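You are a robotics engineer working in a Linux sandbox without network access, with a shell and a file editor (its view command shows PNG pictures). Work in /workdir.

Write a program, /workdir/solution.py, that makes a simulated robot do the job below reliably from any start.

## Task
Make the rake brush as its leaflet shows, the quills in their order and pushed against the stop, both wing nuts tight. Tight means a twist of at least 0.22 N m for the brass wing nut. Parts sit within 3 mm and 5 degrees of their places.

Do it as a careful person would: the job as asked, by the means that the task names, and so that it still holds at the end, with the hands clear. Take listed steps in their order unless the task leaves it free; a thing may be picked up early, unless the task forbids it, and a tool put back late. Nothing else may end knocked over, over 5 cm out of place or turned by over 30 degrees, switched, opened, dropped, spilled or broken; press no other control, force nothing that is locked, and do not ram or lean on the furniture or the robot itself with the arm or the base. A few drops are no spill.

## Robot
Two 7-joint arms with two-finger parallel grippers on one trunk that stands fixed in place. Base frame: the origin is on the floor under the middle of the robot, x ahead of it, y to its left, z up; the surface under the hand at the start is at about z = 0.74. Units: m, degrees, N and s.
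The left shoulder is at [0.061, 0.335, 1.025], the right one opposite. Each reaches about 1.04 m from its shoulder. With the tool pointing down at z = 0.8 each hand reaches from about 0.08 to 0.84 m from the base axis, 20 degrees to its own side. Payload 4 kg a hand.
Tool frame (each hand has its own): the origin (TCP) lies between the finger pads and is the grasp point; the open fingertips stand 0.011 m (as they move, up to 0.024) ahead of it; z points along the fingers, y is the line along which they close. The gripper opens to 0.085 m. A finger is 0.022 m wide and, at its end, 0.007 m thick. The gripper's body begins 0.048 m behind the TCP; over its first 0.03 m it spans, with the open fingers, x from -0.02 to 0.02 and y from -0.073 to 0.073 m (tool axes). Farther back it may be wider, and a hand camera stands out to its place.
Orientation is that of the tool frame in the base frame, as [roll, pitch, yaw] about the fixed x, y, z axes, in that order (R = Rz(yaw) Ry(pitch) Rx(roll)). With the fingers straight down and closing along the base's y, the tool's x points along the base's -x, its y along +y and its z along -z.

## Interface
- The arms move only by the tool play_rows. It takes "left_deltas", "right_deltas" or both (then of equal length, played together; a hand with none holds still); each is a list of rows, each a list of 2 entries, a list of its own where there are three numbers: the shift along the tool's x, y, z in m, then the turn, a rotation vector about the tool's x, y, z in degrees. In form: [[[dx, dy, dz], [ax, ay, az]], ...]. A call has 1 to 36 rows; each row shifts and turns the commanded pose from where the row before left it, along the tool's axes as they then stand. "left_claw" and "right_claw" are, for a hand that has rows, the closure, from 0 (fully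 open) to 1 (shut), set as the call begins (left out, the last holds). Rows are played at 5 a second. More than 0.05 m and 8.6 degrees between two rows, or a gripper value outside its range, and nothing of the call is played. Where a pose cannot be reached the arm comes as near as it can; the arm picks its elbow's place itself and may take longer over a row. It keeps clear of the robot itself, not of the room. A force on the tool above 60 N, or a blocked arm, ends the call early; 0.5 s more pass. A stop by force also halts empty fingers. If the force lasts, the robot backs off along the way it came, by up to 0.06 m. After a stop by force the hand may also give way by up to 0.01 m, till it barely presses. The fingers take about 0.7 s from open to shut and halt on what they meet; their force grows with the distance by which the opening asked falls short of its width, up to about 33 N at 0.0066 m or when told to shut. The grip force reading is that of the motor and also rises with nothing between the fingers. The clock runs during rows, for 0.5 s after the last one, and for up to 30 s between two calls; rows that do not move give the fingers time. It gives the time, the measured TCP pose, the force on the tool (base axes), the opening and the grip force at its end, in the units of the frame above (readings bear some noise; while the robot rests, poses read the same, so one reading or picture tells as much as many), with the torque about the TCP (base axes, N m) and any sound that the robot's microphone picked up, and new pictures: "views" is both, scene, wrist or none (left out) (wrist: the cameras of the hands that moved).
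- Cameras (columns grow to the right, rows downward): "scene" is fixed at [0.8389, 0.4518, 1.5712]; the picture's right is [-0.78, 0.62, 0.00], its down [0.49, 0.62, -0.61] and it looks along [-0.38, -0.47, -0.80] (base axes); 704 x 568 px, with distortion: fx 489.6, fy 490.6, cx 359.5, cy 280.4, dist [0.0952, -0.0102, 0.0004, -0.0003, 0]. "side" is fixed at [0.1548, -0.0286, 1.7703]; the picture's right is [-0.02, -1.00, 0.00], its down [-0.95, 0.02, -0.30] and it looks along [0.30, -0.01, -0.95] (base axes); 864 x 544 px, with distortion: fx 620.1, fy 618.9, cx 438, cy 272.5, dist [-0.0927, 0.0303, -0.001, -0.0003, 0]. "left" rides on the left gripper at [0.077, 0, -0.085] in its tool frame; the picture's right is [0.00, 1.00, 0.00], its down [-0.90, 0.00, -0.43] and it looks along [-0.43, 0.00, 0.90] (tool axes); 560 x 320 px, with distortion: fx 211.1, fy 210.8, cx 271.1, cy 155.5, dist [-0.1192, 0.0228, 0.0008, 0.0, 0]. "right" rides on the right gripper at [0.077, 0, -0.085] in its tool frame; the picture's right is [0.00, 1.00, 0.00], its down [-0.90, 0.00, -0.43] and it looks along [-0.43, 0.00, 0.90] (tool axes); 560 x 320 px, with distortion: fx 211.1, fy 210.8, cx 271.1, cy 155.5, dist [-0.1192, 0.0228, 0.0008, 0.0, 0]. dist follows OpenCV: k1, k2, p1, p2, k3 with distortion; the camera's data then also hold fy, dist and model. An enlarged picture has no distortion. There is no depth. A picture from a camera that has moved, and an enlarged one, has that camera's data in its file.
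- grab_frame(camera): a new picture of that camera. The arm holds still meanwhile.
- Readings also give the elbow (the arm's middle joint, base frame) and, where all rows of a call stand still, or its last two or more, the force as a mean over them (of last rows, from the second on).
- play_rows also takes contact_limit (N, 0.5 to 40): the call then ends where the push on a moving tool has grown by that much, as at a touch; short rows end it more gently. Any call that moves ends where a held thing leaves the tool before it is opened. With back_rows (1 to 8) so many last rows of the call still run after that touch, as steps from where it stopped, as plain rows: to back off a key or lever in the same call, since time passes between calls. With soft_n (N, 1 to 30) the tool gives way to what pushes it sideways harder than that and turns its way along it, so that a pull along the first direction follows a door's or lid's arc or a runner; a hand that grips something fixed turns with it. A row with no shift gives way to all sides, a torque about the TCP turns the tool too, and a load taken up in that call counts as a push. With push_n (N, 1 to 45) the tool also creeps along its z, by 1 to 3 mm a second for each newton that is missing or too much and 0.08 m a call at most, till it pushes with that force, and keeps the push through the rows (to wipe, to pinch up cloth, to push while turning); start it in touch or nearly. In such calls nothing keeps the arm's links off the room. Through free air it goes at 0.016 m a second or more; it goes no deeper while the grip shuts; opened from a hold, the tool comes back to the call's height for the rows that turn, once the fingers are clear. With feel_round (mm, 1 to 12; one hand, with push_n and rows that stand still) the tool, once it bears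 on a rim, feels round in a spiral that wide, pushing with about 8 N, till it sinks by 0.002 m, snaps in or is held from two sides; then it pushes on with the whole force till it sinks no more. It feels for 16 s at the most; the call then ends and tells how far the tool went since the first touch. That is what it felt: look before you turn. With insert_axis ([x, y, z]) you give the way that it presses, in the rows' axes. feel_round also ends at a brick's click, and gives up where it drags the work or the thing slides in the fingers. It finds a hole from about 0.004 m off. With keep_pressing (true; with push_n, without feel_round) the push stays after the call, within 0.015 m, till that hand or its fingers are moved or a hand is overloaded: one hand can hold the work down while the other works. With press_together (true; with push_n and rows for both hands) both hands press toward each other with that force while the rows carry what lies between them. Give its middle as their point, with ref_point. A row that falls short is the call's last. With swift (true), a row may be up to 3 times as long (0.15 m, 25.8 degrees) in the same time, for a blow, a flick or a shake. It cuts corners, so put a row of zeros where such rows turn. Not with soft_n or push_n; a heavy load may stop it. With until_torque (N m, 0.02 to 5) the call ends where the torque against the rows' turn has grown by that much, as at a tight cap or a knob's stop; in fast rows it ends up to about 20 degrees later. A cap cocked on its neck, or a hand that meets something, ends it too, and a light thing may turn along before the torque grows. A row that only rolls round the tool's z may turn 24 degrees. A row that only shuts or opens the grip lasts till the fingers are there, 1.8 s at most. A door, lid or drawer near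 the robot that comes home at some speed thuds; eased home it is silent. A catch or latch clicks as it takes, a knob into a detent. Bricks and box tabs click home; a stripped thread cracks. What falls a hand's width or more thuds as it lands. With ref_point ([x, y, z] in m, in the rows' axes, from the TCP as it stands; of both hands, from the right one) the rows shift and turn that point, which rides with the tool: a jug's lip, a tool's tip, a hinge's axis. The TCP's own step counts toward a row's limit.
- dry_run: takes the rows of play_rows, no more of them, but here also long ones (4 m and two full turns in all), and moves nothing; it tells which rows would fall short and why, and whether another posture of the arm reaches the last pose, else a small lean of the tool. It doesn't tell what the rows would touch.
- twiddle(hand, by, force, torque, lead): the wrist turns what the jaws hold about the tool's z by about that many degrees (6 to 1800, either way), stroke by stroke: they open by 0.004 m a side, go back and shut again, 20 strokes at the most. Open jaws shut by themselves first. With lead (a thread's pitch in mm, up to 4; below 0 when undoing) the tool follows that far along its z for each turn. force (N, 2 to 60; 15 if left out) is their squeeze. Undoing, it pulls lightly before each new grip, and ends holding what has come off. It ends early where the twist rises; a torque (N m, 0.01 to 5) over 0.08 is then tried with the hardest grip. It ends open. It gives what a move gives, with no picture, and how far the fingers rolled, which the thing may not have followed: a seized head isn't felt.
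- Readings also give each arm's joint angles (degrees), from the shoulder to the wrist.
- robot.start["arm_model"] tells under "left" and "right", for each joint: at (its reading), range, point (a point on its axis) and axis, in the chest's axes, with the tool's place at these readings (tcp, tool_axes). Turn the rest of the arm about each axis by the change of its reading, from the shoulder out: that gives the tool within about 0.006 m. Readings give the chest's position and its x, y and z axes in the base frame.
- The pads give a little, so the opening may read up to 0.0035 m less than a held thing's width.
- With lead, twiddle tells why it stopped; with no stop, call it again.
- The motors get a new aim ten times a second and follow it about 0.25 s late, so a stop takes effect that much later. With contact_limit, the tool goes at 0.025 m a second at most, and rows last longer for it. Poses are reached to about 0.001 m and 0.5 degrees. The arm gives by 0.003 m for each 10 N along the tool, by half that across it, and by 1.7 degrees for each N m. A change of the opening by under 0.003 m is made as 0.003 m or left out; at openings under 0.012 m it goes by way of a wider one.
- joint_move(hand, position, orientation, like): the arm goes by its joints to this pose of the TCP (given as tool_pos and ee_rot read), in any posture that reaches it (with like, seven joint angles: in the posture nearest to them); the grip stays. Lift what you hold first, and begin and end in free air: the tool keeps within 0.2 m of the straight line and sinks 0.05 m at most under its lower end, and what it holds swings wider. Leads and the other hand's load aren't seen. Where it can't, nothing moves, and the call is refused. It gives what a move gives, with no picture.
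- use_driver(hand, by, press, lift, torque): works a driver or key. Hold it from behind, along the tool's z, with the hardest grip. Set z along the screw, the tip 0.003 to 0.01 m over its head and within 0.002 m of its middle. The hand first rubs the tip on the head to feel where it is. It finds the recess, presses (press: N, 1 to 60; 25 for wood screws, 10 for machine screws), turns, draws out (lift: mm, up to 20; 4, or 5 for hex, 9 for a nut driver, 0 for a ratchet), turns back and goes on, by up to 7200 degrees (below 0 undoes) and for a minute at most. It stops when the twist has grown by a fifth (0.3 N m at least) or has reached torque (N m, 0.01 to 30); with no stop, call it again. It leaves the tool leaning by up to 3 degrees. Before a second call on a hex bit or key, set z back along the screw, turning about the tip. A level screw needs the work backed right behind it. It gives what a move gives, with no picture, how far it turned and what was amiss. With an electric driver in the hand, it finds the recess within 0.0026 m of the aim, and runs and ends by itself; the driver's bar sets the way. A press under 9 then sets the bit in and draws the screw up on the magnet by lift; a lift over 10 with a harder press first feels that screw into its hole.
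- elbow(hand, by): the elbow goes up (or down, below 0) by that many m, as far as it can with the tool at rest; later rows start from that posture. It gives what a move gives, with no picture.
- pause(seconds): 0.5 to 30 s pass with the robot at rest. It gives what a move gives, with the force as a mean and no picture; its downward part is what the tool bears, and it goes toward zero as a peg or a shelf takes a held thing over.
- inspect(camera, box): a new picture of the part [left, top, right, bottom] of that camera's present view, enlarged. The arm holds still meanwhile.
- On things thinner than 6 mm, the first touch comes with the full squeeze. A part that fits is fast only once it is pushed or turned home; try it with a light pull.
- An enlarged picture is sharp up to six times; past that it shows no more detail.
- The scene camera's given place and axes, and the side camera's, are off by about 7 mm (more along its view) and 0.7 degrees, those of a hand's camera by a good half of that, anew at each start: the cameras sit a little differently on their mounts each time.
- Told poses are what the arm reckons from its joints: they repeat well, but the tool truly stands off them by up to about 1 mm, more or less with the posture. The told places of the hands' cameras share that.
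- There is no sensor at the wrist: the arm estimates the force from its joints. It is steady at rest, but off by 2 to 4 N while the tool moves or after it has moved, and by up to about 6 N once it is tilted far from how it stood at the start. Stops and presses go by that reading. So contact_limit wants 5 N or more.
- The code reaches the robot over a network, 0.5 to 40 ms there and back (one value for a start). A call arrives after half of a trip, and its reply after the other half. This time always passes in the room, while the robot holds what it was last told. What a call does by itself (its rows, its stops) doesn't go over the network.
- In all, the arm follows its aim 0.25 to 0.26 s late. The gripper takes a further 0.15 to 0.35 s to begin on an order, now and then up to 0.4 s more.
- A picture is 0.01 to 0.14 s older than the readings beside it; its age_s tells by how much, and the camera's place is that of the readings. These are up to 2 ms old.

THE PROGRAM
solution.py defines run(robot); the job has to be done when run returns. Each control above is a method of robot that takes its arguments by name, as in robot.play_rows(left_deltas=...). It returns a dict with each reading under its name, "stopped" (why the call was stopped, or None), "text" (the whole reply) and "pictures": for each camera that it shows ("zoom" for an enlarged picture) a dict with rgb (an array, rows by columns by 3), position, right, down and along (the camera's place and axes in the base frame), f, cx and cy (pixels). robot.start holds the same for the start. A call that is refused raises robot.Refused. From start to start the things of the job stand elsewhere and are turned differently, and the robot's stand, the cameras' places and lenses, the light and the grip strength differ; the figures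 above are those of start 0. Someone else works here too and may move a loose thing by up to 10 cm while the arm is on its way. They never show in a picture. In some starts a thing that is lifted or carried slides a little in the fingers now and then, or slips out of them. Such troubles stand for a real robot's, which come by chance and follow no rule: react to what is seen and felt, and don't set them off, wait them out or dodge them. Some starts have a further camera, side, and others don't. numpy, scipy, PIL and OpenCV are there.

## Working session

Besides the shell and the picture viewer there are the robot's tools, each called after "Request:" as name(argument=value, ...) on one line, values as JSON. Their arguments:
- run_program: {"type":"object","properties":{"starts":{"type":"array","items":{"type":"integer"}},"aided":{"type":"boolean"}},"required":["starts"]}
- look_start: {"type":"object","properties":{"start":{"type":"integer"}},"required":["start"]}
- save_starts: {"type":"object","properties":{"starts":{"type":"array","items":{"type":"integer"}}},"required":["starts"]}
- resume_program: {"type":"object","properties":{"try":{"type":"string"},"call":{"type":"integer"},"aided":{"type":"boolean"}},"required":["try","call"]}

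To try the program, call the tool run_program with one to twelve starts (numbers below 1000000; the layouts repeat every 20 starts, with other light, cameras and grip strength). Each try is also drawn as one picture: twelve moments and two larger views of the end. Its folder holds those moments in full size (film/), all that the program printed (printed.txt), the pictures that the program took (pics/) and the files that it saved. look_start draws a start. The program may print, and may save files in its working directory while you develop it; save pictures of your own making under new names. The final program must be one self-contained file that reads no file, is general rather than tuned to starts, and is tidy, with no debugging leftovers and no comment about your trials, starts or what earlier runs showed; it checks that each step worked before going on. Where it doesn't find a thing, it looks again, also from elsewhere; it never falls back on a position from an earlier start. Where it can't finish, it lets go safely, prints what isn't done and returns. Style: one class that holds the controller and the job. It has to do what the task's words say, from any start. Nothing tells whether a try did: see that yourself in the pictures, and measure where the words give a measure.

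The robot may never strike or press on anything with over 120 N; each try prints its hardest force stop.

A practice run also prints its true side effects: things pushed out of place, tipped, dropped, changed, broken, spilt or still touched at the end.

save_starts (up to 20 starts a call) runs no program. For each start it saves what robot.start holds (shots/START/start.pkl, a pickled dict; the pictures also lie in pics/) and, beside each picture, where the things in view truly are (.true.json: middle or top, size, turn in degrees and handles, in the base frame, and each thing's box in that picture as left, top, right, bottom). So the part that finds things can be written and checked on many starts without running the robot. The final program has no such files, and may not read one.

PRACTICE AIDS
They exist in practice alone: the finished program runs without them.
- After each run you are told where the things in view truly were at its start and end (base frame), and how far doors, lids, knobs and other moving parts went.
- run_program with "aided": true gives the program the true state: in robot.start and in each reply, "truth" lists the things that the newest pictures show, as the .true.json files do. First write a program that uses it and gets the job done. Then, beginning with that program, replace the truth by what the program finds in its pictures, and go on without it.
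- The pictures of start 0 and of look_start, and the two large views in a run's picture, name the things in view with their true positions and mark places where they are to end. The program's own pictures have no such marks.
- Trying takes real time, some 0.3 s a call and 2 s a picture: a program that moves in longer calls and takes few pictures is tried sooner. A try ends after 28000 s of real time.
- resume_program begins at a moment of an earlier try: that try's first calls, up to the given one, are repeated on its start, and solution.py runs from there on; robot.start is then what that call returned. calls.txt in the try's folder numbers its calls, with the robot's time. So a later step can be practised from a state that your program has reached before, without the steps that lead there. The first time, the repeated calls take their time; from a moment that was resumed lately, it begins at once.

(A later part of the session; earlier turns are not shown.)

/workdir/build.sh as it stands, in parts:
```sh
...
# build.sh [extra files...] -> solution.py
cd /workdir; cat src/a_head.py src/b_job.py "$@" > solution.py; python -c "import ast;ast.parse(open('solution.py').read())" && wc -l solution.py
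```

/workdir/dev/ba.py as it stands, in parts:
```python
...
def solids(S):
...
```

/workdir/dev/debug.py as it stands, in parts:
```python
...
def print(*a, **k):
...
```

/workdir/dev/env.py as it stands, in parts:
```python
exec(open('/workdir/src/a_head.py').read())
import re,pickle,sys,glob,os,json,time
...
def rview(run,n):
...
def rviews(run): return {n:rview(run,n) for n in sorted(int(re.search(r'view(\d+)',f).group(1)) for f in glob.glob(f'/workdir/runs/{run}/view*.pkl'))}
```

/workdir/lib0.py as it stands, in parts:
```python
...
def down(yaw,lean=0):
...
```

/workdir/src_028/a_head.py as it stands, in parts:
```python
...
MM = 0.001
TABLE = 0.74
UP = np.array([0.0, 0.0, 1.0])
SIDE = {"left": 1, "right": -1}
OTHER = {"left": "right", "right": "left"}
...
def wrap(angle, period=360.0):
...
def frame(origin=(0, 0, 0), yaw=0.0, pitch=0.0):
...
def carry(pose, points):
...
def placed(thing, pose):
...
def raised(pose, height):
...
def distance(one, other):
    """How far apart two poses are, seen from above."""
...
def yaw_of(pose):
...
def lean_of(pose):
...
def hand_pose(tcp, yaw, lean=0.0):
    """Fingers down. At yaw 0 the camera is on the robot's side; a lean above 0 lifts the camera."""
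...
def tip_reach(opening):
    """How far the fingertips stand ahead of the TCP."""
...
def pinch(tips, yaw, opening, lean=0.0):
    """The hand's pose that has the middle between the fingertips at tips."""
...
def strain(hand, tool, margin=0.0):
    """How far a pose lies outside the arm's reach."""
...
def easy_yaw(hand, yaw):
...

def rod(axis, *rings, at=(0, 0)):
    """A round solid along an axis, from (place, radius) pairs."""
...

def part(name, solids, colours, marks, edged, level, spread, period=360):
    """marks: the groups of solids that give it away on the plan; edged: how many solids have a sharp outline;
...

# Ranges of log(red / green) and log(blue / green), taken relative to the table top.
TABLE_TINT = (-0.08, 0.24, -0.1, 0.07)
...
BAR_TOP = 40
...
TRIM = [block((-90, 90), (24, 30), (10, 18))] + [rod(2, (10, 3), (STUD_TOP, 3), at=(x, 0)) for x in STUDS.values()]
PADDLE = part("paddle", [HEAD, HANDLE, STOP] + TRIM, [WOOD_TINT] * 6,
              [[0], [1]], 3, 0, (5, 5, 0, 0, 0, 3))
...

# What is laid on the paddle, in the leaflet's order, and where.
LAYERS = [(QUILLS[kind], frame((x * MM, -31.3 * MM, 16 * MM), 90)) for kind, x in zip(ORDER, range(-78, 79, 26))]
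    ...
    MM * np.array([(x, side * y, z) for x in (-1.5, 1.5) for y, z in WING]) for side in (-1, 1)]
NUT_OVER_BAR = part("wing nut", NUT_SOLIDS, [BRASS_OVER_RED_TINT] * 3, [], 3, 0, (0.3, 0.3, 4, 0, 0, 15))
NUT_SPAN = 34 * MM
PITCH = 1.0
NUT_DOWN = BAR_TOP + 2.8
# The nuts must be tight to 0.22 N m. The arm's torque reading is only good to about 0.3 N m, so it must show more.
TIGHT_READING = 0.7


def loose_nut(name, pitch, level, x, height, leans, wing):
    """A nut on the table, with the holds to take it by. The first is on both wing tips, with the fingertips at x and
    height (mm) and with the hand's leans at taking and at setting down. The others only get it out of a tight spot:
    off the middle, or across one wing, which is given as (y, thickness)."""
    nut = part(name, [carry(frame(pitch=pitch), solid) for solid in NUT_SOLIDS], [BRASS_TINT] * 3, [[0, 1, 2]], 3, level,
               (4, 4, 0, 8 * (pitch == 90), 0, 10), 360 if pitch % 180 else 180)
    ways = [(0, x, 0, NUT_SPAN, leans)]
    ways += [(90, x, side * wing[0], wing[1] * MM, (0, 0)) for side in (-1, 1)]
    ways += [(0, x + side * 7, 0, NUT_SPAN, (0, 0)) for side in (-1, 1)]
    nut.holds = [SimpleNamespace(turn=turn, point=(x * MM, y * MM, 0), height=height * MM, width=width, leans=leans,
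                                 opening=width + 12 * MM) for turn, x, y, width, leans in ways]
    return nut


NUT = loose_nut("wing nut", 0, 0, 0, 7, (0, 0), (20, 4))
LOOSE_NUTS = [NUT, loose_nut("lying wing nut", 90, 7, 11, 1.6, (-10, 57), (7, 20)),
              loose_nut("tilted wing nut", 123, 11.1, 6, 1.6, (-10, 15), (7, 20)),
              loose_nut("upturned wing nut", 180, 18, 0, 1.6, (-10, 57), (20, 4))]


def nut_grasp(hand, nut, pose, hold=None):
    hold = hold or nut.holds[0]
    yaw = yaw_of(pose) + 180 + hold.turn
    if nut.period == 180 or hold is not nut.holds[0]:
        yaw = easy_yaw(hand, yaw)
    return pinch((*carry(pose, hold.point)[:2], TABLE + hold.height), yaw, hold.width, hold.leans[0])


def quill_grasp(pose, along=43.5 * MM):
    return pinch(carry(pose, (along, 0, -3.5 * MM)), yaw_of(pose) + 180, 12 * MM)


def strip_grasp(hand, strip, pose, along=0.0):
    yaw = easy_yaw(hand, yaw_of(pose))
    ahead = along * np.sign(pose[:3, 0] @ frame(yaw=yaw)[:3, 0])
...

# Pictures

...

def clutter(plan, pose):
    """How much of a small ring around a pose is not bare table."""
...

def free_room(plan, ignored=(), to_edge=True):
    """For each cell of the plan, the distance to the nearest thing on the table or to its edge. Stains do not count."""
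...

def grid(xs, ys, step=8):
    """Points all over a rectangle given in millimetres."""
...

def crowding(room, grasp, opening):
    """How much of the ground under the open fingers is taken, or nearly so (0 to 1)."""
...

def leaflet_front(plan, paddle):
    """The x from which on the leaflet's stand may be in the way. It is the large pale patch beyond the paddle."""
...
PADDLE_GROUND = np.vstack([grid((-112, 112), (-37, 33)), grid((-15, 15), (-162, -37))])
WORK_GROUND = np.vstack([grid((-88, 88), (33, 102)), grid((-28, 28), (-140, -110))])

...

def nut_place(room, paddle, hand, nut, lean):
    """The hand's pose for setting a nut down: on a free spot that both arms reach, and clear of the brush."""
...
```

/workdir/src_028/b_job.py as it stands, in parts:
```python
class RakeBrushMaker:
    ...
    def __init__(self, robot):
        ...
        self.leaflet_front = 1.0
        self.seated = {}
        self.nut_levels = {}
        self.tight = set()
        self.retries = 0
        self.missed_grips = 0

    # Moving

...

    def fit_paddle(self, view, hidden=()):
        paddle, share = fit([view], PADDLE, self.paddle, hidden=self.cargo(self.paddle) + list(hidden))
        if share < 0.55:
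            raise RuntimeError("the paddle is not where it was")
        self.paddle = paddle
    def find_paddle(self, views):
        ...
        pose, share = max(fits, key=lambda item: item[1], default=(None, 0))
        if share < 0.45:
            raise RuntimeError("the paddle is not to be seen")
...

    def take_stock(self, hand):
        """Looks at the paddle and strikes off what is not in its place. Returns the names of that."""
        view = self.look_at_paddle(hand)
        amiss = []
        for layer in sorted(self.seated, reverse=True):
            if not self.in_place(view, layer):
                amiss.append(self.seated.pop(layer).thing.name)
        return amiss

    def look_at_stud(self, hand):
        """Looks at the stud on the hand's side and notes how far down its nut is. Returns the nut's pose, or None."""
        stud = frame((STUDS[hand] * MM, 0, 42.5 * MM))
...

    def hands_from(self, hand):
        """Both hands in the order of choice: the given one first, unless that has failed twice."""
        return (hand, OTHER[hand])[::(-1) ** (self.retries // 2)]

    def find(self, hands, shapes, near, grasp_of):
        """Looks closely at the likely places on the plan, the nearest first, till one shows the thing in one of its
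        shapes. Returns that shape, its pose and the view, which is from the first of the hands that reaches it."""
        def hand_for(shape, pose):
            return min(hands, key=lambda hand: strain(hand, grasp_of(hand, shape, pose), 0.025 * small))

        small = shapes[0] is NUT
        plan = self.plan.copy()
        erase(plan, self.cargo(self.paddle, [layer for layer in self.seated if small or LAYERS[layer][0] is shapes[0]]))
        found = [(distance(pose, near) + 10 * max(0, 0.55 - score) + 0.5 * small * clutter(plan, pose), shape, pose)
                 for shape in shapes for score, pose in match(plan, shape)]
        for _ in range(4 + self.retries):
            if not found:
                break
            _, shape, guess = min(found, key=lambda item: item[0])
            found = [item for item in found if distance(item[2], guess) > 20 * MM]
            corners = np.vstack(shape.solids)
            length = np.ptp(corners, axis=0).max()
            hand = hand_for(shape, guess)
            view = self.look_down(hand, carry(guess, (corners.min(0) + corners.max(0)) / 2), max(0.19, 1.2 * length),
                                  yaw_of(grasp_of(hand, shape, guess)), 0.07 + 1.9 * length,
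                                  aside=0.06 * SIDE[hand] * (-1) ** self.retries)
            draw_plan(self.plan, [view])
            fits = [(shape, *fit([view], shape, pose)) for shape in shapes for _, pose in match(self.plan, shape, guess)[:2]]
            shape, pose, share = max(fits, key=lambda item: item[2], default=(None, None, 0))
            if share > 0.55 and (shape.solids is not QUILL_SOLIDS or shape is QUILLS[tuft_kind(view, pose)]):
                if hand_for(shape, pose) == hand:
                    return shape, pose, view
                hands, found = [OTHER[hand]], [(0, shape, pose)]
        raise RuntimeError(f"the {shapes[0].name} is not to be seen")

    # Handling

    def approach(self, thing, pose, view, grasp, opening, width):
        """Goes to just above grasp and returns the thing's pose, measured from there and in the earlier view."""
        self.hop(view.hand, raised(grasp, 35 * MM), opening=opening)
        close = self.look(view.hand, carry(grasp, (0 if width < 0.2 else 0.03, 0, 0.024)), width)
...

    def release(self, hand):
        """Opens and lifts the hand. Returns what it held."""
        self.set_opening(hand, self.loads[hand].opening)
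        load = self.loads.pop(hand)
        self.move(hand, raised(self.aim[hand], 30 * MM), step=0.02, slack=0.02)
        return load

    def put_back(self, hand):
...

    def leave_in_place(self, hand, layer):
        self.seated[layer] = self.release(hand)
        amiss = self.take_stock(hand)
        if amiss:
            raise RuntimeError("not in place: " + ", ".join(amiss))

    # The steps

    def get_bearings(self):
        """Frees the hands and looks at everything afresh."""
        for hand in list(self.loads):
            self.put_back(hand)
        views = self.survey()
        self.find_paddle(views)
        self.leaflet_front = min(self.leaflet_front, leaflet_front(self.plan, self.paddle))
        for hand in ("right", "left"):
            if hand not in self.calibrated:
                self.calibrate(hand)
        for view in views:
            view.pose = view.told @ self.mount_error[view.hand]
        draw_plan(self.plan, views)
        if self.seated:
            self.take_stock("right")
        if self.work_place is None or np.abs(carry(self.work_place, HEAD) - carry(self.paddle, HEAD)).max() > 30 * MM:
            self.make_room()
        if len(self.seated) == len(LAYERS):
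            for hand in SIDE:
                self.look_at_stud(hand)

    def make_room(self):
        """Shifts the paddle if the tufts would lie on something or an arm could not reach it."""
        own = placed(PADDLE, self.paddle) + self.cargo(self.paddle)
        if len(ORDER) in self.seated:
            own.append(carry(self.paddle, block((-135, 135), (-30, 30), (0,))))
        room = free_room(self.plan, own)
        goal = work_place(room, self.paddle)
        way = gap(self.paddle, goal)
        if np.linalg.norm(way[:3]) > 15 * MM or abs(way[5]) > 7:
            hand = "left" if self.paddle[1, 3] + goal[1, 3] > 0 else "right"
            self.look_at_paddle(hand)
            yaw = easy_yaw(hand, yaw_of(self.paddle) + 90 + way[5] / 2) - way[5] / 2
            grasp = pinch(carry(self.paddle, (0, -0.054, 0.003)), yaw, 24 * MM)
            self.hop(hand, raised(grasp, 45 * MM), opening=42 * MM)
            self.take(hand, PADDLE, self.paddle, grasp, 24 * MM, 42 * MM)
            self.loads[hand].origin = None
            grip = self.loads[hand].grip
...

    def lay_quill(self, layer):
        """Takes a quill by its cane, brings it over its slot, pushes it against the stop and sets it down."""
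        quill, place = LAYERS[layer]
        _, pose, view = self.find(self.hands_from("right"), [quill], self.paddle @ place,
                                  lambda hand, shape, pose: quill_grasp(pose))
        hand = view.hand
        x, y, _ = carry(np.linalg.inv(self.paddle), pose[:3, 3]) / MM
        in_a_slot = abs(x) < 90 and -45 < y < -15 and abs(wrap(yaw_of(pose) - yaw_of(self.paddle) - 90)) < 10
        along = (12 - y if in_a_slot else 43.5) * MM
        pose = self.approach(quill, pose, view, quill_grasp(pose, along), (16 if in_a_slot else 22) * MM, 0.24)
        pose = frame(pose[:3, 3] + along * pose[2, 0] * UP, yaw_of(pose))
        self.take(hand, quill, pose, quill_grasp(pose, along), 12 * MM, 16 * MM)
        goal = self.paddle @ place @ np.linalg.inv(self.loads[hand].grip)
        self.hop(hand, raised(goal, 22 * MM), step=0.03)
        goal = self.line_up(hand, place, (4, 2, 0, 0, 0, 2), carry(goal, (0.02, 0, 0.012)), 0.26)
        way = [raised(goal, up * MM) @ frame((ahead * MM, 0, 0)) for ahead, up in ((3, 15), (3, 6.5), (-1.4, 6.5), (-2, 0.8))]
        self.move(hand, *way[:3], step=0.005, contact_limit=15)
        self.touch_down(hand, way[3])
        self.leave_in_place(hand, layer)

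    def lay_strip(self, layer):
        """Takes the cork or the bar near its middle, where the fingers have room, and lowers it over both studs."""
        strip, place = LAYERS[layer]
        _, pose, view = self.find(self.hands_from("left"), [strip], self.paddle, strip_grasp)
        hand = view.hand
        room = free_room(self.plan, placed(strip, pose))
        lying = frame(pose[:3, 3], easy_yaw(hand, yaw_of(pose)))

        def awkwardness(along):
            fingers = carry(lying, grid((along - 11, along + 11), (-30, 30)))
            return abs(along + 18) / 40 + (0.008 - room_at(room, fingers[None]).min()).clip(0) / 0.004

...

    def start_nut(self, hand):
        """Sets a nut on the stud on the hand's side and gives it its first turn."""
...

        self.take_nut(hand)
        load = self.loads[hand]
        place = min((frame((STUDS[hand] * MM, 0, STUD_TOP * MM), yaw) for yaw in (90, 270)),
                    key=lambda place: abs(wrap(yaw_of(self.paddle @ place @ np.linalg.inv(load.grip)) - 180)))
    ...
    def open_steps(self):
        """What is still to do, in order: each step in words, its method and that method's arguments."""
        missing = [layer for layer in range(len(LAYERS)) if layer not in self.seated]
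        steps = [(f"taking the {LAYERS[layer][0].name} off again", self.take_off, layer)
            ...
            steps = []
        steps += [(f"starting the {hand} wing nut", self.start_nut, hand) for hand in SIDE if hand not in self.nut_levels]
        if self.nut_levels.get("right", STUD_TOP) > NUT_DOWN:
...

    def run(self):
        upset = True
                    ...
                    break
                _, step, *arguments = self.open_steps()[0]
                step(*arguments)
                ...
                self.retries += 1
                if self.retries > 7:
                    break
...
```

```bash
cd /workdir && python - <<'E'
s=open('src/a_head.py').read()
def rep(old,new,count=1):
    global s
    assert s.count(old)>=1, old
    s=s.replace(old,new,count)
def between(a,b,new):
    global s
    i=s.index(a); j=s.index(b,i) if b else len(s)
    s=s[:i]+new+s[j:]

between('def part(name','# Ranges of log','''def hold(point, width, opening, cost=0.0, final=False, turn=180, leans=(0, 0), other_widths=()):
    """A way to pinch a part: the fingertips' place in its frame, its width there and the opening around it (mm), the
    hand's yaw relative to it, and the hand's leans at taking and at setting down. A final hold serves to mount the
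    part; the others only get it out of a tight spot."""
    return SimpleNamespace(point=MM * np.array(point), width=width * MM, widths=MM * np.array([width, *other_widths]),
                           opening=opening * MM, cost=cost + 0.06 * (not final), final=final, turn=turn, leans=leans)


def part(name, solids, colours, marks, edged, level, spread, holds, period=360):
    """marks: the groups of solids that give it away on the plan; edged: how many solids have a sharp outline;
    level: how high its origin usually lies; spread: how far it may be off a pose from the plan (mm, degrees)."""
    corners = np.vstack(solids)
    return SimpleNamespace(name=name, solids=solids, colours=colours, marks=marks, edged=edged, level=level * MM,
                           spread=spread, holds=sorted(holds, key=lambda hold: hold.cost), period=period,
                           middle=(corners.min(0) + corners.max(0)) / 2, length=np.ptp(corners, axis=0).max())


''')
between('PADDLE = part(','# What is laid on','''REAR_TEETH = block((-90, 90), (-30, -24), (10, 18))
PADDLE = part("paddle", [HEAD, HANDLE, STOP] + TRIM, [WOOD_TINT] * 6, [[0], [1]], 3, 0, (5, 5, 0, 0, 0, 3),
              [hold((0, -54, 3), 24, 42)])

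# A quill's origin is the middle of its butt; x runs towards the tuft. The fingers that lay it must come down between
# the studs and the front teeth.
QUILL_SOLIDS = [rod(0, (0, 5), (1, 6), (71.4, 6)), rod(0, (71.4, 7.3), (86.6, 7.3)), rod(0, (88, 6.5), (124, 9))]
QUILL_HOLDS = [hold((along, 0, -depth), 12, opening, cost + abs(along - 43.5) / 500, final=40 < along < 44)
               for along in np.arange(5.5, 60, 2) for opening, depth, cost in ((22, 4, 0), (16, 4, 0.01), (16, 2.5, 0.04))]
QUILL_HOLDS.append(hold((79, 0, -4), 15, 22, 0.05))
QUILLS = {kind: part(kind + " quill", QUILL_SOLIDS, [CANE_TINT, TWINE_TINT, tint], [[0], [2]], 2, 12, (5, 5, 6, 0, 3, 4),
                     QUILL_HOLDS) for kind, tint in TUFT_TINTS.items()}
ORDER = ("pine", "flax", "iris", "coconut", "iris", "flax", "pine")

# A strip's origin is the middle of its underside.
CORK, BAR = (part(name, [block((-112, 112), (-11, 11), (0, thickness))], [tint], [[0]], 1, level, (5, 5, 10, 0, 4, 3),
                  [hold((along, 0, height), 22, 34, abs(along + 18) / 600, True, 0) for along in range(-58, 43, 10)], 180)
             for name, tint, thickness, level, height in (("cork strip", CORK_TINT, 6, 12, 1),
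                                                          ("red clamp bar", RED_TINT, 12, 0, 3)))

''')
between('NUT_OVER_BAR = part(','# Pictures','''PITCH = 1.0
NUT_DOWN = BAR_TOP + 2.8
# The nuts must be tight to 0.22 N m. The arm's torque reading is only good to about 0.3 N m, so it must show more.
TIGHT_READING = 0.7


def loose_nut(name, pitch, level, x, height, leans, wing):
    """A nut on the table. It is best held by both wing tips, with the fingertips at x and height (mm); else off the
    middle, or across one wing, which is given as (y, thickness). In any of these it may swing round to its hub."""
    holds = [hold((x, 0, height - level), 34, 46, 0, True) if pitch == 0 else
             hold((x, 0, height - level), 34, 46, -0.06, leans=leans, other_widths=[14])]
    for side in (-1, 1):
        holds.append(hold((x, side * wing[0], height - level), wing[1], wing[1] + 12, turn=90, other_widths=[14]))
        holds.append(hold((x + side * 7, 0, height - level), 34, 46, other_widths=[14]))
    return part(name, [carry(frame(pitch=pitch), solid) for solid in NUT_SOLIDS], [BRASS_TINT] * 3, [[0, 1, 2]], 3, level,
                (4, 4, 0, 8 * (pitch == 90), 0, 10), holds, 360 if pitch % 180 else 180)


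NUT = loose_nut("wing nut", 0, 0, 0, 7, (0, 0), (20, 4))
LOOSE_NUTS = [NUT, loose_nut("lying wing nut", 90, 7, 11, 1.6, (-10, 57), (7, 20)),
              loose_nut("tilted wing nut", 123, 11.1, 6, 1.6, (-10, 15), (7, 20)),
              loose_nut("upturned wing nut", 180, 18, 0, 1.6, (-10, 57), (20, 4))]
NUT_OVER_BAR = part("wing nut", NUT_SOLIDS, [BRASS_OVER_RED_TINT] * 3, [], 3, 0, (0.3, 0.3, 4, 0, 0, 15), [])
# A nut that has fallen on the brush may lie any way. It is pinched as low as the brush allows, whatever its width.
NUT_ON_BRUSH = part("fallen wing nut", [rod(2, (10, 12), (45, 12))], [], [], 0, 0, (),
                    [hold((x, y, z), 4, opening, z / 100 + np.hypot(x, y) / 100 - opening / 500, turn=turn,
                          other_widths=range(10, 42, 6))
                     for x, y in itertools.product((-6, 0, 6), repeat=2) for z in (11, 23, 26, 41)
                     for turn in (0, 90) for opening in (34, 46)])


def grasp_pose(hand, thing, pose, hold=None):
    """The hand's pose for a hold, leaning with the thing. Where either way round will do, the wrist has the choice."""
    hold = hold or thing.holds[0]
    yaw = yaw_of(pose) + hold.turn
    if thing.period == 180 or (hold is not thing.holds[0] and not hold.final):
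        flip = easy_yaw(hand, yaw) - yaw
        pose, yaw = pose @ frame(yaw=flip * (thing.period == 180)), yaw + flip
    slope = -lean_of(pose) * np.cos(np.radians(yaw - yaw_of(pose)))
    tips = np.maximum(carry(pose, hold.point), (-9, -9, TABLE + 1.3 * MM))
    return pinch(tips, yaw, hold.width, hold.leans[0] + slope)


def top_of(solids, points):
    """How high the solids stand at each point, each taken as a box along the axes; -1 m where there is none."""
    lows, highs = (np.array([bound(solid, axis=0) for solid in solids]) for bound in (np.min, np.max))
    inside = ((points[..., None, :2] > lows[:, :2]) & (points[..., None, :2] < highs[:, :2])).all(-1)
    return np.where(inside, highs[:, 2], -1).max(-1)


def headroom(solids, grasp, hold, margin=0):
    """How far the fingers stay above the solids, anywhere between open and shut and with a margin (mm) around them."""
    shut, wide = hold.width / 2 / MM, hold.opening / 2 / MM + margin
    finger = np.vstack([grid((-11 - margin, 11 + margin), (shut, wide + 6.5), 3),
                        grid((-7 - margin, 7 + margin), (shut + 6.5, wide + 11.8), 3) - 6.3 * MM * UP])
    points = carry(grasp, np.vstack([finger, finger * (1, -1, 1)]) + tip_reach(hold.width) * UP)
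    return (points[:, 2] - top_of(solids, points)).min()


''')
# move grid up
i=s.index('def grid(xs'); j=s.index('def crowding'); g=s[i:j]; s=s[:i]+s[j:]
rep('def rod(axis',g+'def rod(axis')
between('def clutter(','def free_room','''def surround(plan, pose, colour):
    """How much of a small ring around a pose has a colour."""
    ring = carry(pose, rod(2, (0, 28)))
    return np.nan_to_num(likeness(sample(plan, cells(ring)[None]), colour)).mean()


''')
between('def crowding(','def leaflet_front','''def crowding(room, grasp, hold):
    """How much of the ground under the open fingers is taken, or nearly so (0 to 1)."""
    half = hold.opening / 2 / MM
    fingers = np.vstack([grid((-11, 11), (side * half, side * (half + 13)), 4) for side in (-1, 1)])
    return (1 - room_at(room, carry(grasp, fingers + tip_reach(hold.opening) * UP)[None]) / (4 * MM)).clip(0).mean()


def footprint(thing):
    corners = np.vstack(thing.solids) / MM
    return grid(*np.c_[corners.min(0), corners.max(0)][:2])


''')
rep('''WORK_GROUND = np''','''BRUSH_GROUND = block((-125, 125), (-40, 105), (0,))
WORK_GROUND = np''')
between('def nut_place(',None,'''def over_brush(paddle, points):
    return top_of([BRUSH_GROUND], carry(np.linalg.inv(paddle), points)) >= 0


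def free_place(room, paddle, load, lean, takers):
    """The hand's pose for setting a load down: on a free spot that the takers reach, and clear of the brush."""
    side, options = SIDE[load.hand], []
    for spot in carry(paddle, grid((-45 * side, -330 * side), (-260, 40), 15)):
        reach = sum(strain(hand, hand_pose(spot, 0), 0.06) for hand in {load.hand, *takers})
        for yaw in range(60, 121 if lean else 241, 20):
            pose = hand_pose(spot, yaw * side, lean)
            body = carry(pose, block((0,), (-75, 0, 75), (-40, -90, -140, -190)))
            ground = carry(hand_pose(spot, yaw * side) @ load.grip, footprint(load.thing))
            options.append((distance(pose, load.origin) + 30 * max(0, 0.035 - room_at(room, ground[None]).min())
                            + over_brush(paddle, np.vstack([body, ground])).sum()
                            + 30 * (reach + strain(load.hand, raised(pose, 0.05), 0.05)), pose))
    return min(options, key=lambda option: option[0])[1]


def odd_spot(before, after, solids):
    """Where on the brush two pictures differ most, in the paddle's frame, and by how much. Each is (view, paddle)."""
    points = grid((-124, 124), (-42, 104), 1).reshape(250, -1, 3)
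    points[..., 2] = top_of(solids, points).clip(0)
    old, new = (np.log(sample(cv2.GaussianBlur(view.rgb, (0, 0), 1.5), project(view, carry(paddle, points))) + 10.0)
                for view, paddle in (before, after))
    change = new - old - np.median(new - old, axis=(0, 1))
    change = cv2.GaussianBlur(np.linalg.norm(change, axis=2), (0, 0), 5) * (points[..., 2] < 0.06)
    return points.reshape(-1, 3)[change.argmax()], change.max()
''')
open('src/a_head.py','w').write(s)

s=open('src/b_job.py').read()
rep('''        self.seated = {}
''','''        self.seated = []
        self.astray = set()
        self.last_sight = None
''')
rep('''        self.missed_grips = 0

    # Moving''','''        self.grasps_tried = []

    # Moving''')
rep('''    def fit_paddle(self''','''    def brush(self):
        """The solids of the paddle and of what is on it, in the paddle's frame."""
        return PADDLE.solids + [REAR_TEETH] + self.cargo(np.eye(4))

    def fit_paddle(self''')
between('    def take_stock(','    def look_at_stud','''    def take_stock(self, hand):
        """Checks what is on the paddle, from the last laid on. What is amiss is struck off, with the strips over it."""
        view = self.look_at_paddle(hand)
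        for layer in self.seated[::-1]:
            if not self.in_place(view, layer):
                self.astray |= {other for other in self.seated if other == layer or other >= max(layer, len(ORDER))}
                self.seated = [other for other in self.seated if other not in self.astray]
                raise RuntimeError(f"the {LAYERS[layer][0].name} is not in its place")
        return view

''')
between('    def hands_from(','    def release(','''    def hands_from(self, hand):
        """Both hands in the order of choice: the given one first, unless that has failed twice."""
        return (hand, OTHER[hand])[::(-1) ** (self.retries // 2)]

    def find(self, hands, shapes, near):
        """Looks closely at the likely places on the plan, the nearest first, till one shows the thing in one of its
        shapes. Returns that shape, its pose and the view, which is from the first of the hands that reaches it."""
        def hand_for(shape, pose):
            return min(hands, key=lambda hand: strain(hand, grasp_pose(hand, shape, pose), 0.025 * small))

        small = shapes[0] is NUT
        plan = self.plan.copy()
        erase(plan, self.cargo(self.paddle, [layer for layer in self.seated if small or LAYERS[layer][0] is shapes[0]]))
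        found = [(distance(pose, near) + 10 * max(0, 0.55 - score) - 0.5 * small * surround(plan, pose, TABLE_TINT),
                  shape, pose) for shape in shapes for score, pose in match(plan, shape)
                 if surround(plan, pose, PAPER_TINT) < 0.4]
        for _ in range(4 + self.retries // 2):
            if not found:
                break
            _, shape, guess = min(found, key=lambda item: item[0])
            found = [item for item in found if distance(item[2], guess) > 20 * MM]
            hand = hand_for(shape, guess)
            view = self.look_down(hand, carry(guess, shape.middle), max(0.19, 1.2 * shape.length),
                                  yaw_of(grasp_pose(hand, shape, guess)), 0.07 + 1.9 * shape.length,
                                  aside=0.06 * SIDE[hand] * (-1) ** self.retries)
            draw_plan(self.plan, [view])
            fits = [(shape, *fit([view], shape, pose)) for shape in shapes for _, pose in match(self.plan, shape, guess)[:2]]
            shape, pose, share = max(fits, key=lambda item: item[2], default=(None, None, 0))
            if share > 0.55 and (shape.solids is not QUILL_SOLIDS or shape is QUILLS[tuft_kind(view, pose)]):
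                if hand_for(shape, pose) == hand:
                    return shape, pose, view
                hands, found = [OTHER[hand]], [(0, shape, pose)]
        raise RuntimeError(f"the {shapes[0].name} is not to be seen")

    # Handling

    def hover(self, hand, grasp, hold):
        """Goes to just above a grasp, with the fingers open for it."""
        height = max(35 * MM, 5 * MM - headroom(self.brush(), np.linalg.inv(self.paddle) @ grasp, hold, 4))
        self.hop(hand, raised(grasp, height), opening=hold.opening)

    def approach(self, thing, pose, view):
        """Goes to just above a thing and returns its pose, measured from there and in the earlier view."""
        grasp = grasp_pose(view.hand, thing, pose)
        self.hover(view.hand, grasp, thing.holds[0])
        close = self.look(view.hand, carry(grasp, (0.03 * (thing.length > 0.1), 0, 0.024)), 0.025 + 2.1 * thing.length)
        for _ in range(2):
            pose, share = fit([view, close], thing, pose, spread=np.maximum(thing.spread, (0, 0, 5, 0, 0, 0)).tolist())
        if share < 0.5:
            raise RuntimeError(f"the {thing.name} is not where it was")
        off_level = carry(pose, thing.holds[0].point * (1, 0, 0))[2] - TABLE - thing.level
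        if abs(off_level) < 3 * MM and abs(pose[2, 0]) * thing.length < 6 * MM:
            return frame((*pose[:2, 3], TABLE + thing.level), yaw_of(pose))
        return frame(pose[:3, 3], yaw_of(pose), -lean_of(pose))

    def grip(self, hand, thing, pose):
        """Takes a thing by the best hold for which the fingers have room, and returns that hold. If the thing lies
        hemmed in on the table, it is dragged clear instead."""
        def awkwardness(hold):
            grasp = grasp_pose(hand, thing, pose, hold)
            clash = [max(0, 0.5 * MM - headroom(brush, np.linalg.inv(self.paddle) @ grasp, hold, margin)) for margin in (0, 2)]
            repeats = sum(distance(grasp, tried) < 8 * MM and abs(wrap(yaw_of(grasp) - yaw_of(tried), 180)) < 20
                          for tried in self.grasps_tried)
            return (hold.cost + clash[0] / 0.01 + min(clash[1], 0.01) / 0.2 + 0.05 * repeats
                    + (0 if in_rest else crowding(room, grasp, hold)))

        brush = self.brush()
        room = free_room(self.plan, placed(thing, pose) + [carry(self.paddle, solid) for solid in brush], to_edge=False)
        in_rest = thing.solids is QUILL_SOLIDS and pose[2, 3] == TABLE + thing.level and len(self.grasps_tried) < 2
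        hold = min(thing.holds, key=awkwardness)
        grasp = grasp_pose(hand, thing, pose, hold)
        on_table = carry(pose, hold.point)[2] < TABLE + 9 * MM
        if on_table and awkwardness(hold) > 0.3 + 0.1 * len(self.grasps_tried):
            self.grasps_tried.append(grasp)
            self.drag(hand, thing, pose)
            return None
        if hold is not thing.holds[0]:
            self.hover(hand, grasp, hold)
        self.take(hand, thing, pose, grasp, hold)
        return hold

    def take(self, hand, thing, pose, grasp, hold):
        """Goes down to grasp and shuts on a thing."""
        self.grasps_tried.append(grasp)
        self.move(hand, raised(grasp, 25 * MM), grasp, step=0.01, contact_limit=12)
        self.set_opening(hand, 0)
        tool = self.tool(hand)
        radius = np.linalg.norm(np.vstack(placed(thing, pose))[:, :2] - tool[:2, 3], axis=1).max()
        self.loads[hand] = SimpleNamespace(thing=thing, hand=hand, grip=np.linalg.inv(tool) @ pose, origin=tool,
                                           widths=hold.widths, opening=hold.opening, radius=max(radius, 0.04))
        erase(self.plan, placed(thing, pose))
        if not self.holds(hand):
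            raise RuntimeError(f"the {thing.name} is not well between the fingers")

    def holds(self, hand):
        excess = self.opening(hand) - self.loads[hand].widths
        return self.opening(hand) > 1 * MM and ((-4.5 * MM < excess) & (excess < 2 * MM)).any()

    def drag(self, hand, thing, pose):
        """Presses on a thing with shut fingers and draws it a little way towards free ground."""
        room = free_room(self.plan, placed(thing, pose))
        ground = carry(pose, footprint(thing))
        yaw = max(range(0, 360, 15), key=lambda yaw: room_at(room, ground[None] + 0.03 * frame(yaw=yaw)[:3, 0]).mean())
        press = pinch(carry(pose, (thing.solids[0].min(0) + thing.solids[0].max(0)) / 2), easy_yaw(hand, yaw), 0)
        self.hop(hand, raised(press, 50 * MM), opening=0)
        self.move(hand, raised(press, 18 * MM), step=0.01, contact_limit=10)
        self.touch_down(hand, press)
        self.play(hand, self.rows(hand, [frame(0.022 * frame(yaw=yaw)[:3, 0]) @ self.aim[hand]], 3 * MM), push_n=6)
        self.move(hand, raised(self.aim[hand], 30 * MM), step=0.02, slack=0.02)
        draw_plan(self.plan, [self.look_down(hand, carry(pose, thing.middle), 0.24, yaw_of(press), 0.45)])

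    def set_aside(self, hand, lean=0, takers=()):
        """Carries the load to a free spot and sets it down with that lean of the hand. Returns the spot."""
        load = self.loads[hand]
        goal = free_place(free_room(self.plan), self.paddle, load, lean, takers)
        spot = goal[:3, 3].copy()
        fingertip = carry(goal, (-11 * MM, 0, tip_reach(self.opening(hand))))
        lowest = np.vstack([*placed(load.thing, goal @ load.grip), fingertip])[:, 2].min()
        goal[:3, 3] += (*(spot - fingertip)[:2] * (lean > 0), TABLE + 1 * MM - lowest)
        self.hop(hand, hand_pose(spot + 0.08 * UP, yaw_of(goal)), step=0.03)
        self.move(hand, raised(goal, 30 * MM), step=0.03)
        self.play(hand, self.rows(hand, [goal], 0.005), contact_limit=10)
        self.release(hand)
        draw_plan(self.plan, [self.look_down(hand, spot, 0.16 + load.radius, yaw_of(goal), 0.2 + 2.5 * load.radius)])
        return frame(spot)

    def fetch(self, takers, shapes, near):
        """Takes a part by a final hold, with one of the takers, and returns that hand. A part that cannot be taken so
        where it lies is first set down on a free spot."""
        hands = self.hands_from(takers[0])
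        for _ in range(6):
            shape, near, view = self.find(hands, shapes, near)
            hold = self.grip(view.hand, shape, self.approach(shape, near, view))
            if hold and hold.final and view.hand in takers:
                return view.hand
            if hold:
                hands, near = (takers[0], OTHER[takers[0]]), self.set_aside(view.hand, hold.leans[1], takers[:1])
        raise RuntimeError(f"the {shapes[0].name} cannot be got at")

''')
rep('''        """Opens and lifts the hand. Returns what it held."""
        self.set_opening(hand, self.loads[hand].opening)
        load = self.loads.pop(hand)
        self.move(hand, raised(self.aim[hand], 30 * MM), step=0.02, slack=0.02)
        return load
''','''        self.set_opening(hand, self.loads[hand].opening)
        del self.loads[hand]
        self.move(hand, raised(self.aim[hand], 30 * MM), step=0.02, slack=0.02)
''')
between('    def leave_in_place(','    def make_room(','''    def leave_in_place(self, hand, layer):
        self.release(hand)
        self.astray.remove(layer)
        self.seated.append(layer)
        self.last_sight = (self.take_stock(hand), self.paddle)

    # The steps

    def get_bearings(self):
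        """Frees the hands, looks at everything afresh and clears the brush of what has fallen on it."""
        for hand in list(self.loads):
            self.put_back(hand)
        views = self.survey()
        self.find_paddle(views)
        self.leaflet_front = min(self.leaflet_front, leaflet_front(self.plan, self.paddle))
        for hand in ("right", "left"):
            if hand not in self.calibrated:
                self.calibrate(hand)
        for view in views:
            view.pose = view.told @ self.mount_error[view.hand]
        draw_plan(self.plan, views)
        if self.work_place is not None:
            self.look_at_paddle("right")
        if len(self.seated) == len(LAYERS):
            for hand in SIDE:
                self.look_at_stud(hand)
            self.clear_fallen_nut()
        for layer in sorted(self.astray, reverse=True):
            if layer >= len(ORDER) and not self.nut_levels:
                self.clear_strip(layer)
        if self.seated and not self.astray:
            self.take_stock("right")
        if self.work_place is None or np.abs(carry(self.work_place, HEAD) - carry(self.paddle, HEAD)).max() > 30 * MM:
            self.make_room()

    def clear_strip(self, layer):
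        """Sets a strip aside if it lies on the brush."""
        strip, pose, view = self.find(self.hands_from("left"), [LAYERS[layer][0]], self.paddle)
        if over_brush(self.paddle, carry(pose, footprint(strip))).any():
            if self.grip(view.hand, strip, self.approach(strip, pose, view)):
                self.set_aside(view.hand)
        self.astray.remove(layer)

    def clear_fallen_nut(self):
        """Sets a nut aside if one has fallen on the brush, which then looks different from when the bar was laid."""
        if len(self.nut_levels) < 2 and len(self.grasps_tried) < 6:
            view = self.look_at_paddle(self.last_sight[0].hand)
            spot, change = odd_spot(self.last_sight, (view, self.paddle), self.brush())
            if change > 0.4 and spot[2] > 0:
                hand = "left" if spot[0] < 0 else "right"
                self.grip(hand, NUT_ON_BRUSH, self.paddle @ frame((*spot[:2], 0)))
                self.set_aside(hand)

''')
rep('''            grasp = pinch(carry(self.paddle, (0, -0.054, 0.003)), yaw, 24 * MM)
            self.hop(hand, raised(grasp, 45 * MM), opening=42 * MM)
            self.take(hand, PADDLE, self.paddle, grasp, 24 * MM, 42 * MM)
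''','''            hold = PADDLE.holds[0]
            grasp = pinch(carry(self.paddle, hold.point), yaw, hold.width)
            self.hop(hand, raised(grasp, 45 * MM), opening=hold.opening)
            self.take(hand, PADDLE, self.paddle, grasp, hold)
''')
rep('''            self.take_stock(hand)
            draw_plan''','''            self.look_at_paddle(hand)
            draw_plan''')
between('    def lay_quill(','    def start_nut(','''    def lay_quill(self, layer):
        """Takes a quill by its cane, brings it over its slot, pushes it against the stop and sets it down."""
        quill, place = LAYERS[layer]
        self.astray.add(layer)
        hand = self.fetch(("right", "left"), [quill], self.paddle @ place)
        self.loads[hand].opening = 16 * MM
        goal = self.paddle @ place @ np.linalg.inv(self.loads[hand].grip)
        self.hop(hand, raised(goal, 22 * MM), step=0.03)
        goal = self.line_up(hand, place, (4, 2, 0, 0, 0, 2), carry(goal, (0.02, 0, 0.012)), 0.26)
        way = [raised(goal, up * MM) @ frame((ahead * MM, 0, 0)) for ahead, up in ((3, 15), (3, 5.5), (-1.4, 5.5), (-2, 0.8))]
        self.move(hand, *way[:3], step=0.005, contact_limit=15)
        self.touch_down(hand, way[3])
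        self.leave_in_place(hand, layer)

    def lay_strip(self, layer):
        """Takes the cork or the bar near its middle and lowers it over both studs."""
        strip, place = LAYERS[layer]
        self.astray.add(layer)
        hand = self.fetch(("left", "right"), [strip], self.paddle)
        grip = self.loads[hand].grip
        place = min((place, place @ frame(yaw=180)),
                    key=lambda place: abs(wrap(yaw_of(self.paddle @ place @ np.linalg.inv(grip)) - 155 * SIDE[hand])))
        goal = self.paddle @ place @ np.linalg.inv(grip)
        above_studs = STUD_TOP * MM - place[2, 3]
        self.hop(hand, raised(goal, above_studs + 10 * MM), step=0.03)
        for height in (above_studs + 3 * MM, 2 * MM):
            goal = self.line_up(hand, place, (4, 2, 2, 0, 2, 2), carry(goal, (0.03, 0, 0.024)), 0.5)
            self.move(hand, raised(goal, height), step=0.005, contact_limit=10)
        self.leave_in_place(hand, layer)

''')
rep('''        self.take_nut(hand)
        load = self.loads[hand]
''','''        self.fetch([hand], LOOSE_NUTS, self.paddle @ frame((STUDS[hand] * MM, -0.15, 0)))
        load = self.loads[hand]
        load.thing = NUT_OVER_BAR
''')
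between('        missing = [layer','        steps += [(f"starting','''        steps = [(self.lay_quill if layer < len(ORDER) else self.lay_strip, layer)
                 for layer in range(len(LAYERS)) if layer not in self.seated and not self.nut_levels]
''')
rep('''"""What is still to do, in order: each step in words, its method and that method's arguments."""''','''"""What is still to do, in order: each step's method and that method's arguments."""''')
between('        steps += [(f"starting','    def run(self)','''        steps += [(self.start_nut, hand) for hand in SIDE if hand not in self.nut_levels]
        if self.nut_levels.get("right", STUD_TOP) > NUT_DOWN:
            steps.append((self.screw_down, "right", BAR_TOP + 1))
        return steps + [(self.screw_down, hand, BAR_TOP - 3.5) for hand in SIDE if hand not in self.tight]

''')
rep('_, step, *arguments','step, *arguments')
rep('''                self.retries = 0
            except''','''                self.retries, self.grasps_tried = 0, []
            except''')
rep('self.retries > 7','self.retries > 9')
open('src/b_job.py','w').write(s)
E
grep -n "NUT_SPAN\|missed_grips\|nut_grasp\|take_nut\|laid_with\|clutter" src/*.py; ./build.sh && python -c "import solution"
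```

```text
1243 solution.py
```

```bash
cd /workdir && cat > dev/ed.py <<'E'
class Ed:
    def __init__(s,path): s.path=path; s.s=open(path).read()
    def rep(s,old,new):
        assert s.s.count(old)==1, (s.s.count(old),old)
        s.s=s.s.replace(old,new)
    def between(s,a,b,new):
        i=s.s.index(a); j=s.s.index(b,i) if b else len(s.s)
        s.s=s.s[:i]+new+s.s[j:]
    def save(s): open(s.path,'w').write(s.s)
A=Ed('/workdir/src/a_head.py'); B=Ed('/workdir/src/b_job.py')
E
python - <<'E'
exec(open('/workdir/dev/ed.py').read())
A.between('def free_place(',None,'''def free_place(room, paddle, load, lean, takers):
    """The hand's pose for setting a load down: on a free spot that the takers reach, and clear of the brush."""
    side, options = SIDE[load.hand], []
    body = block((0,), (-75, 0, 75), (-40, -90, -140, -190))
    ground = carry(load.grip, footprint(load.thing))
    for spot in carry(paddle, grid((-45 * side, -330 * side), (-260, 40), 15)):
        reach = sum(strain(hand, hand_pose(spot, 0), 0.06) for hand in {load.hand, *takers})
        for yaw in range(60, 121 if lean else 241, 20):
            pose = pinch(spot, yaw * side, 0, lean)
            covered = carry(pose, ground)
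            options.append((distance(pose, load.origin) + 30 * max(0, 0.035 - room_at(room, covered[None]).min())
                            + over_brush(paddle, np.vstack([carry(pose, body), covered])).sum()
                            + 30 * (reach + strain(load.hand, raised(pose, 0.05), 0.05)), pose))
    return min(options, key=lambda option: option[0])[1]


def odd_spot(before, after, brush):
    """Where on the brush two pictures differ most, in the paddle's frame, and by how much. Each is (view, paddle)."""
    points = grid((-124, 124), (-42, 104), 1).reshape(250, -1, 3)
    points[..., 2] = top_of(brush, points).clip(0)
    old, new = (np.log(sample(cv2.GaussianBlur(view.rgb, (0, 0), 1.5), project(view, carry(paddle, points))) + 10.0)
                for view, paddle in (before, after))
    change = np.linalg.norm(new - old - np.median(new - old, axis=(0, 1)), axis=2)
    change = cv2.GaussianBlur(change * (points[..., 2] < 0.06), (0, 0), 5) * (points[..., 2] > 0)
    return points.reshape(-1, 3)[change.argmax()], change.max()
''')
A.save()
B.rep('''        spot = goal[:3, 3].copy()
        fingertip = carry(goal, (-11 * MM, 0, tip_reach(self.opening(hand))))
        lowest = np.vstack([*placed(load.thing, goal @ load.grip), fingertip])[:, 2].min()
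        goal[:3, 3] += (*(spot - fingertip)[:2] * (lean > 0), TABLE + 1 * MM - lowest)
''','''        spot = carry(goal, tip_reach(0) * UP)
        fingertip = carry(goal, (-11 * MM, 0, tip_reach(self.opening(hand))))
        goal = raised(goal, TABLE + 1 * MM - np.vstack([*placed(load.thing, goal @ load.grip), fingertip])[:, 2].min())
''')
B.rep('if change > 0.4 and spot[2] > 0:','if change > 0.4:')
B.rep('''            fits = [(shape, *fit([view], shape, pose)) for shape in shapes for _, pose in match(self.plan, shape, guess)[:2]]
''','''            fits = [(shape, *fit([view], shape, pose, hidden=self.cargo(self.paddle, [])))
                    for shape in shapes for _, pose in match(self.plan, shape, guess)[:2]]
''')
B.rep('''    def fit_paddle(self, view, hidden=()):
''','''    def fit_paddle(self, view, hidden=()):
        """Measures the paddle's place. A part that has gone astray may hide much of it."""
''')
B.rep('''        if share < 0.55:
            raise RuntimeError("the paddle is not where it was")''','''        if share < (0.3 if self.astray and not self.loads else 0.55):
            raise RuntimeError("the paddle is not where it was")''')
B.rep('if share < 0.45:','if share < (0.3 if self.astray else 0.45):')
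B.rep('len(self.grasps_tried) < 2','len(self.grasps_tried) < 3')
B.rep('''        if on_table and awkwardness(hold) > 0.3 + 0.1 * len(self.grasps_tried):
            self.grasps_tried.append(grasp)
''','''        if on_table and awkwardness(hold) + 0.03 * len(self.grasps_tried) > 0.25 + 0.2 * self.drags:
''')
B.rep('''        room = free_room(self.plan, placed(thing, pose))
        ground = carry(pose, footprint(thing))
''','''        self.drags += 1
        room = free_room(self.plan, placed(thing, pose))
        ground = carry(pose, footprint(thing))
''')
B.rep('''        self.grasps_tried = []

''','''        self.drags = 0
        self.grasps_tried = []

''')
B.rep('self.retries, self.grasps_tried = 0, []','self.retries, self.drags, self.grasps_tried = 0, 0, []')
B.save()
E
cat > dev/t23.py <<'E'
# replays approach + grip decisions on saved runs
exec(open('/workdir/dev/env.py').read()); exec(open('/workdir/src/b_job.py').read())
from multiprocessing import Pool
NAMED={t.name:t for t in [CORK,BAR,*LOOSE_NUTS,*QUILLS.values()]}
def cases(run):
    st=sorted(int(re.search(r'state(\d+)',f).group(1)) for f in glob.glob(f'runs/{run}/state*.pkl'))
    return [(run,max(s for s in st if s<=ns[0]),ns,name,guess) for ns,name,guess,a,k,pose,share in load(f'runs/{run}/fits.pkl') if len(ns)==2 and name in NAMED]
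class Done(Exception): pass
def one(c):
    run,s,ns,name,guess=c
    me=RakeBrushMaker.__new__(RakeBrushMaker); me.__dict__.update(load(f'runs/{run}/state{s}.pkl'))
    me.seated=list(me.seated); me.grasps_tried=[]; me.drags=0; me.astray=set(); me.loads={}
    for n,v in rviews(run).items() if 0 else [(n,rview(run,n)) for n in range(s+1,ns[0]+1) if os.path.exists(f'runs/{run}/view{n}.pkl')]:
        if v.opening>0.08: draw_plan(me.plan,[v])
    v,close=[rview(run,n) for n in ns]; thing=NAMED[name]; out={}
    me.hop=lambda *a,**k:None; me.look=lambda *a:close
    def take(hand,thing,pose,grasp,hold): out.update(grasp=grasp)
    me.take=take; me.drag=lambda *a:out.update(drag=1)
    try: pose=me.approach(thing,guess,v)
    except RuntimeError as e: return (c[:4],None,None,None,str(e))
    t=time.time(); h=me.grip(v.hand,thing,pose)
    return (c[:4],pose,out.get('grasp'),h, 'std' if h is thing.holds[0] else 'DRAG' if h is None else 'pt %s open %.0f turn %d %s'%(np.round(h.point*1e3,1),h.opening*1e3,h.turn,'final' if h.final else ''))
if __name__=='__main__':
    runs=[os.path.basename(r) for p in sys.argv[1:] for r in sorted(glob.glob('runs/'+p))]
    C=[c for r in runs for c in cases(r)]
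    R=Pool(8).map(one,C)
    pickle.dump(R,open('v/choices.pkl','wb'))
    print(len(R),'std',sum(r[4]=='std' for r in R))
    last=None
    for c,pose,g,h,t in R:
        snapped=pose is not None and abs(pose[2,3]-TABLE-NAMED[c[3]].level)<1e-9
        key=(c[0],c[3],t)
        if (t!='std' or not snapped) and key!=last: print(c[0],c[2],c[3],'' if pose is None else 'z %.1f lean %.1f'%((pose[2,3]-TABLE)*1e3,lean_of(pose)),t)
        last=key
E
OMP_NUM_THREADS=1 python dev/t23.py '027_*' '028_*' 2>&1 | tail -90
```

```text
317 std 267
027_start24 [132, 134] cork strip z 12.0 lean 0.0 pt [-8.  0.  1.] open 34 turn 0 final
027_start24 [196, 198] wing nut  the wing nut is not where it was
027_start24 [221, 223] wing nut z 0.0 lean 0.0 pt [  0. -20.   7.] open 16 turn 90 
027_start28 [215, 217] wing nut  the wing nut is not where it was
027_start3 [147, 149] red clamp bar  the red clamp bar is not where it was
027_start4 [139, 141] wing nut  the wing nut is not where it was
027_start8 [190, 192] lying wing nut z 7.0 lean 0.0 pt [11.  -7.  -5.4] open 32 turn 90 
027_start8 [294, 296] lying wing nut z 7.0 lean -0.0 pt [11.   7.  -5.4] open 32 turn 90 
027_start8 [384, 386] wing nut z 0.0 lean 0.0 pt [ 0. 20.  7.] open 16 turn 90 
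028_start12 [101, 103] flax quill z 16.2 lean 1.4 pt [39.5  0.  -2.5] open 16 turn 180 
028_start12 [214, 216] flax quill z 17.0 lean 1.1 pt [37.5  0.  -4. ] open 16 turn 180 
028_start12 [306, 308] pine quill z 15.6 lean 0.9 pt [41.5  0.  -4. ] open 16 turn 180 final
028_start16 [56, 58] pine quill z 17.0 lean 0.7 pt [79.  0. -4.] open 22 turn 180 
028_start16 [76, 78] pine quill z 16.4 lean 1.1 pt [49.5  0.  -4. ] open 16 turn 180 
028_start16 [94, 96] pine quill z 12.0 lean 0.0 pt [79.  0. -4.] open 22 turn 180 
028_start16 [108, 110] pine quill z 17.1 lean 0.3 pt [59.5  0.  -4. ] open 16 turn 180 
028_start16 [147, 149] pine quill z 16.0 lean 0.8 pt [51.5  0.  -4. ] open 16 turn 180 
028_start2 [99, 101] iris quill z 27.2 lean -4.6 pt [33.5  0.  -4. ] open 22 turn 180 
028_start2 [119, 121] iris quill z 26.3 lean -4.9 pt [35.5  0.  -4. ] open 22 turn 180 
028_start2 [153, 155] iris quill z 26.9 lean -4.9 pt [33.5  0.  -4. ] open 22 turn 180 
028_start2 [171, 173] iris quill z 26.4 lean -5.4 pt [35.5  0.  -4. ] open 22 turn 180 
028_start28 [218, 220] wing nut  the wing nut is not where it was
028_start4 [67, 69] wing nut z 0.0 lean 0.0 pt [  0. -20.   7.] open 16 turn 90 
028_start4 [93, 95] wing nut z 0.0 lean 0.0 pt [  0. -20.   7.] open 16 turn 90 
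028_start4 [146, 148] lying wing nut z 7.0 lean -0.0 DRAG
028_start4 [186, 188] lying wing nut z 7.0 lean 0.0 pt [ 4.   0.  -5.4] open 46 turn 180 
028_start4 [205, 207] lying wing nut z 7.0 lean -0.0 DRAG
028_start5 [70, 72] pine quill z 15.4 lean 3.2 pt [41.5  0.  -4. ] open 16 turn 180 final
028_start5 [110, 112] flax quill z 16.0 lean 0.9 pt [37.5  0.  -4. ] open 16 turn 180 
028_start5 [237, 239] red clamp bar z 9.2 lean -3.7 std
028_start7 [96, 98] pine quill z 26.7 lean -6.3 pt [47.5  0.  -4. ] open 22 turn 180 
028_start7 [120, 122] pine quill z 26.5 lean -6.6 pt [19.5  0.  -4. ] open 22 turn 180 
028_start7 [143, 145] pine quill z 25.9 lean -5.8 pt [49.5  0.  -4. ] open 16 turn 180 
028_start7 [194, 196] pine quill z 27.1 lean -5.7 std
028_start7 [218, 220] pine quill z 26.4 lean -6.8 pt [43.5  0.  -4. ] open 16 turn 180 final
028_start8 [56, 58] upturned wing nut z 18.0 lean 0.0 pt [  0.   20.  -16.4] open 16 turn 90 
028_start8 [211, 213] wing nut  the wing nut is not where it was
```

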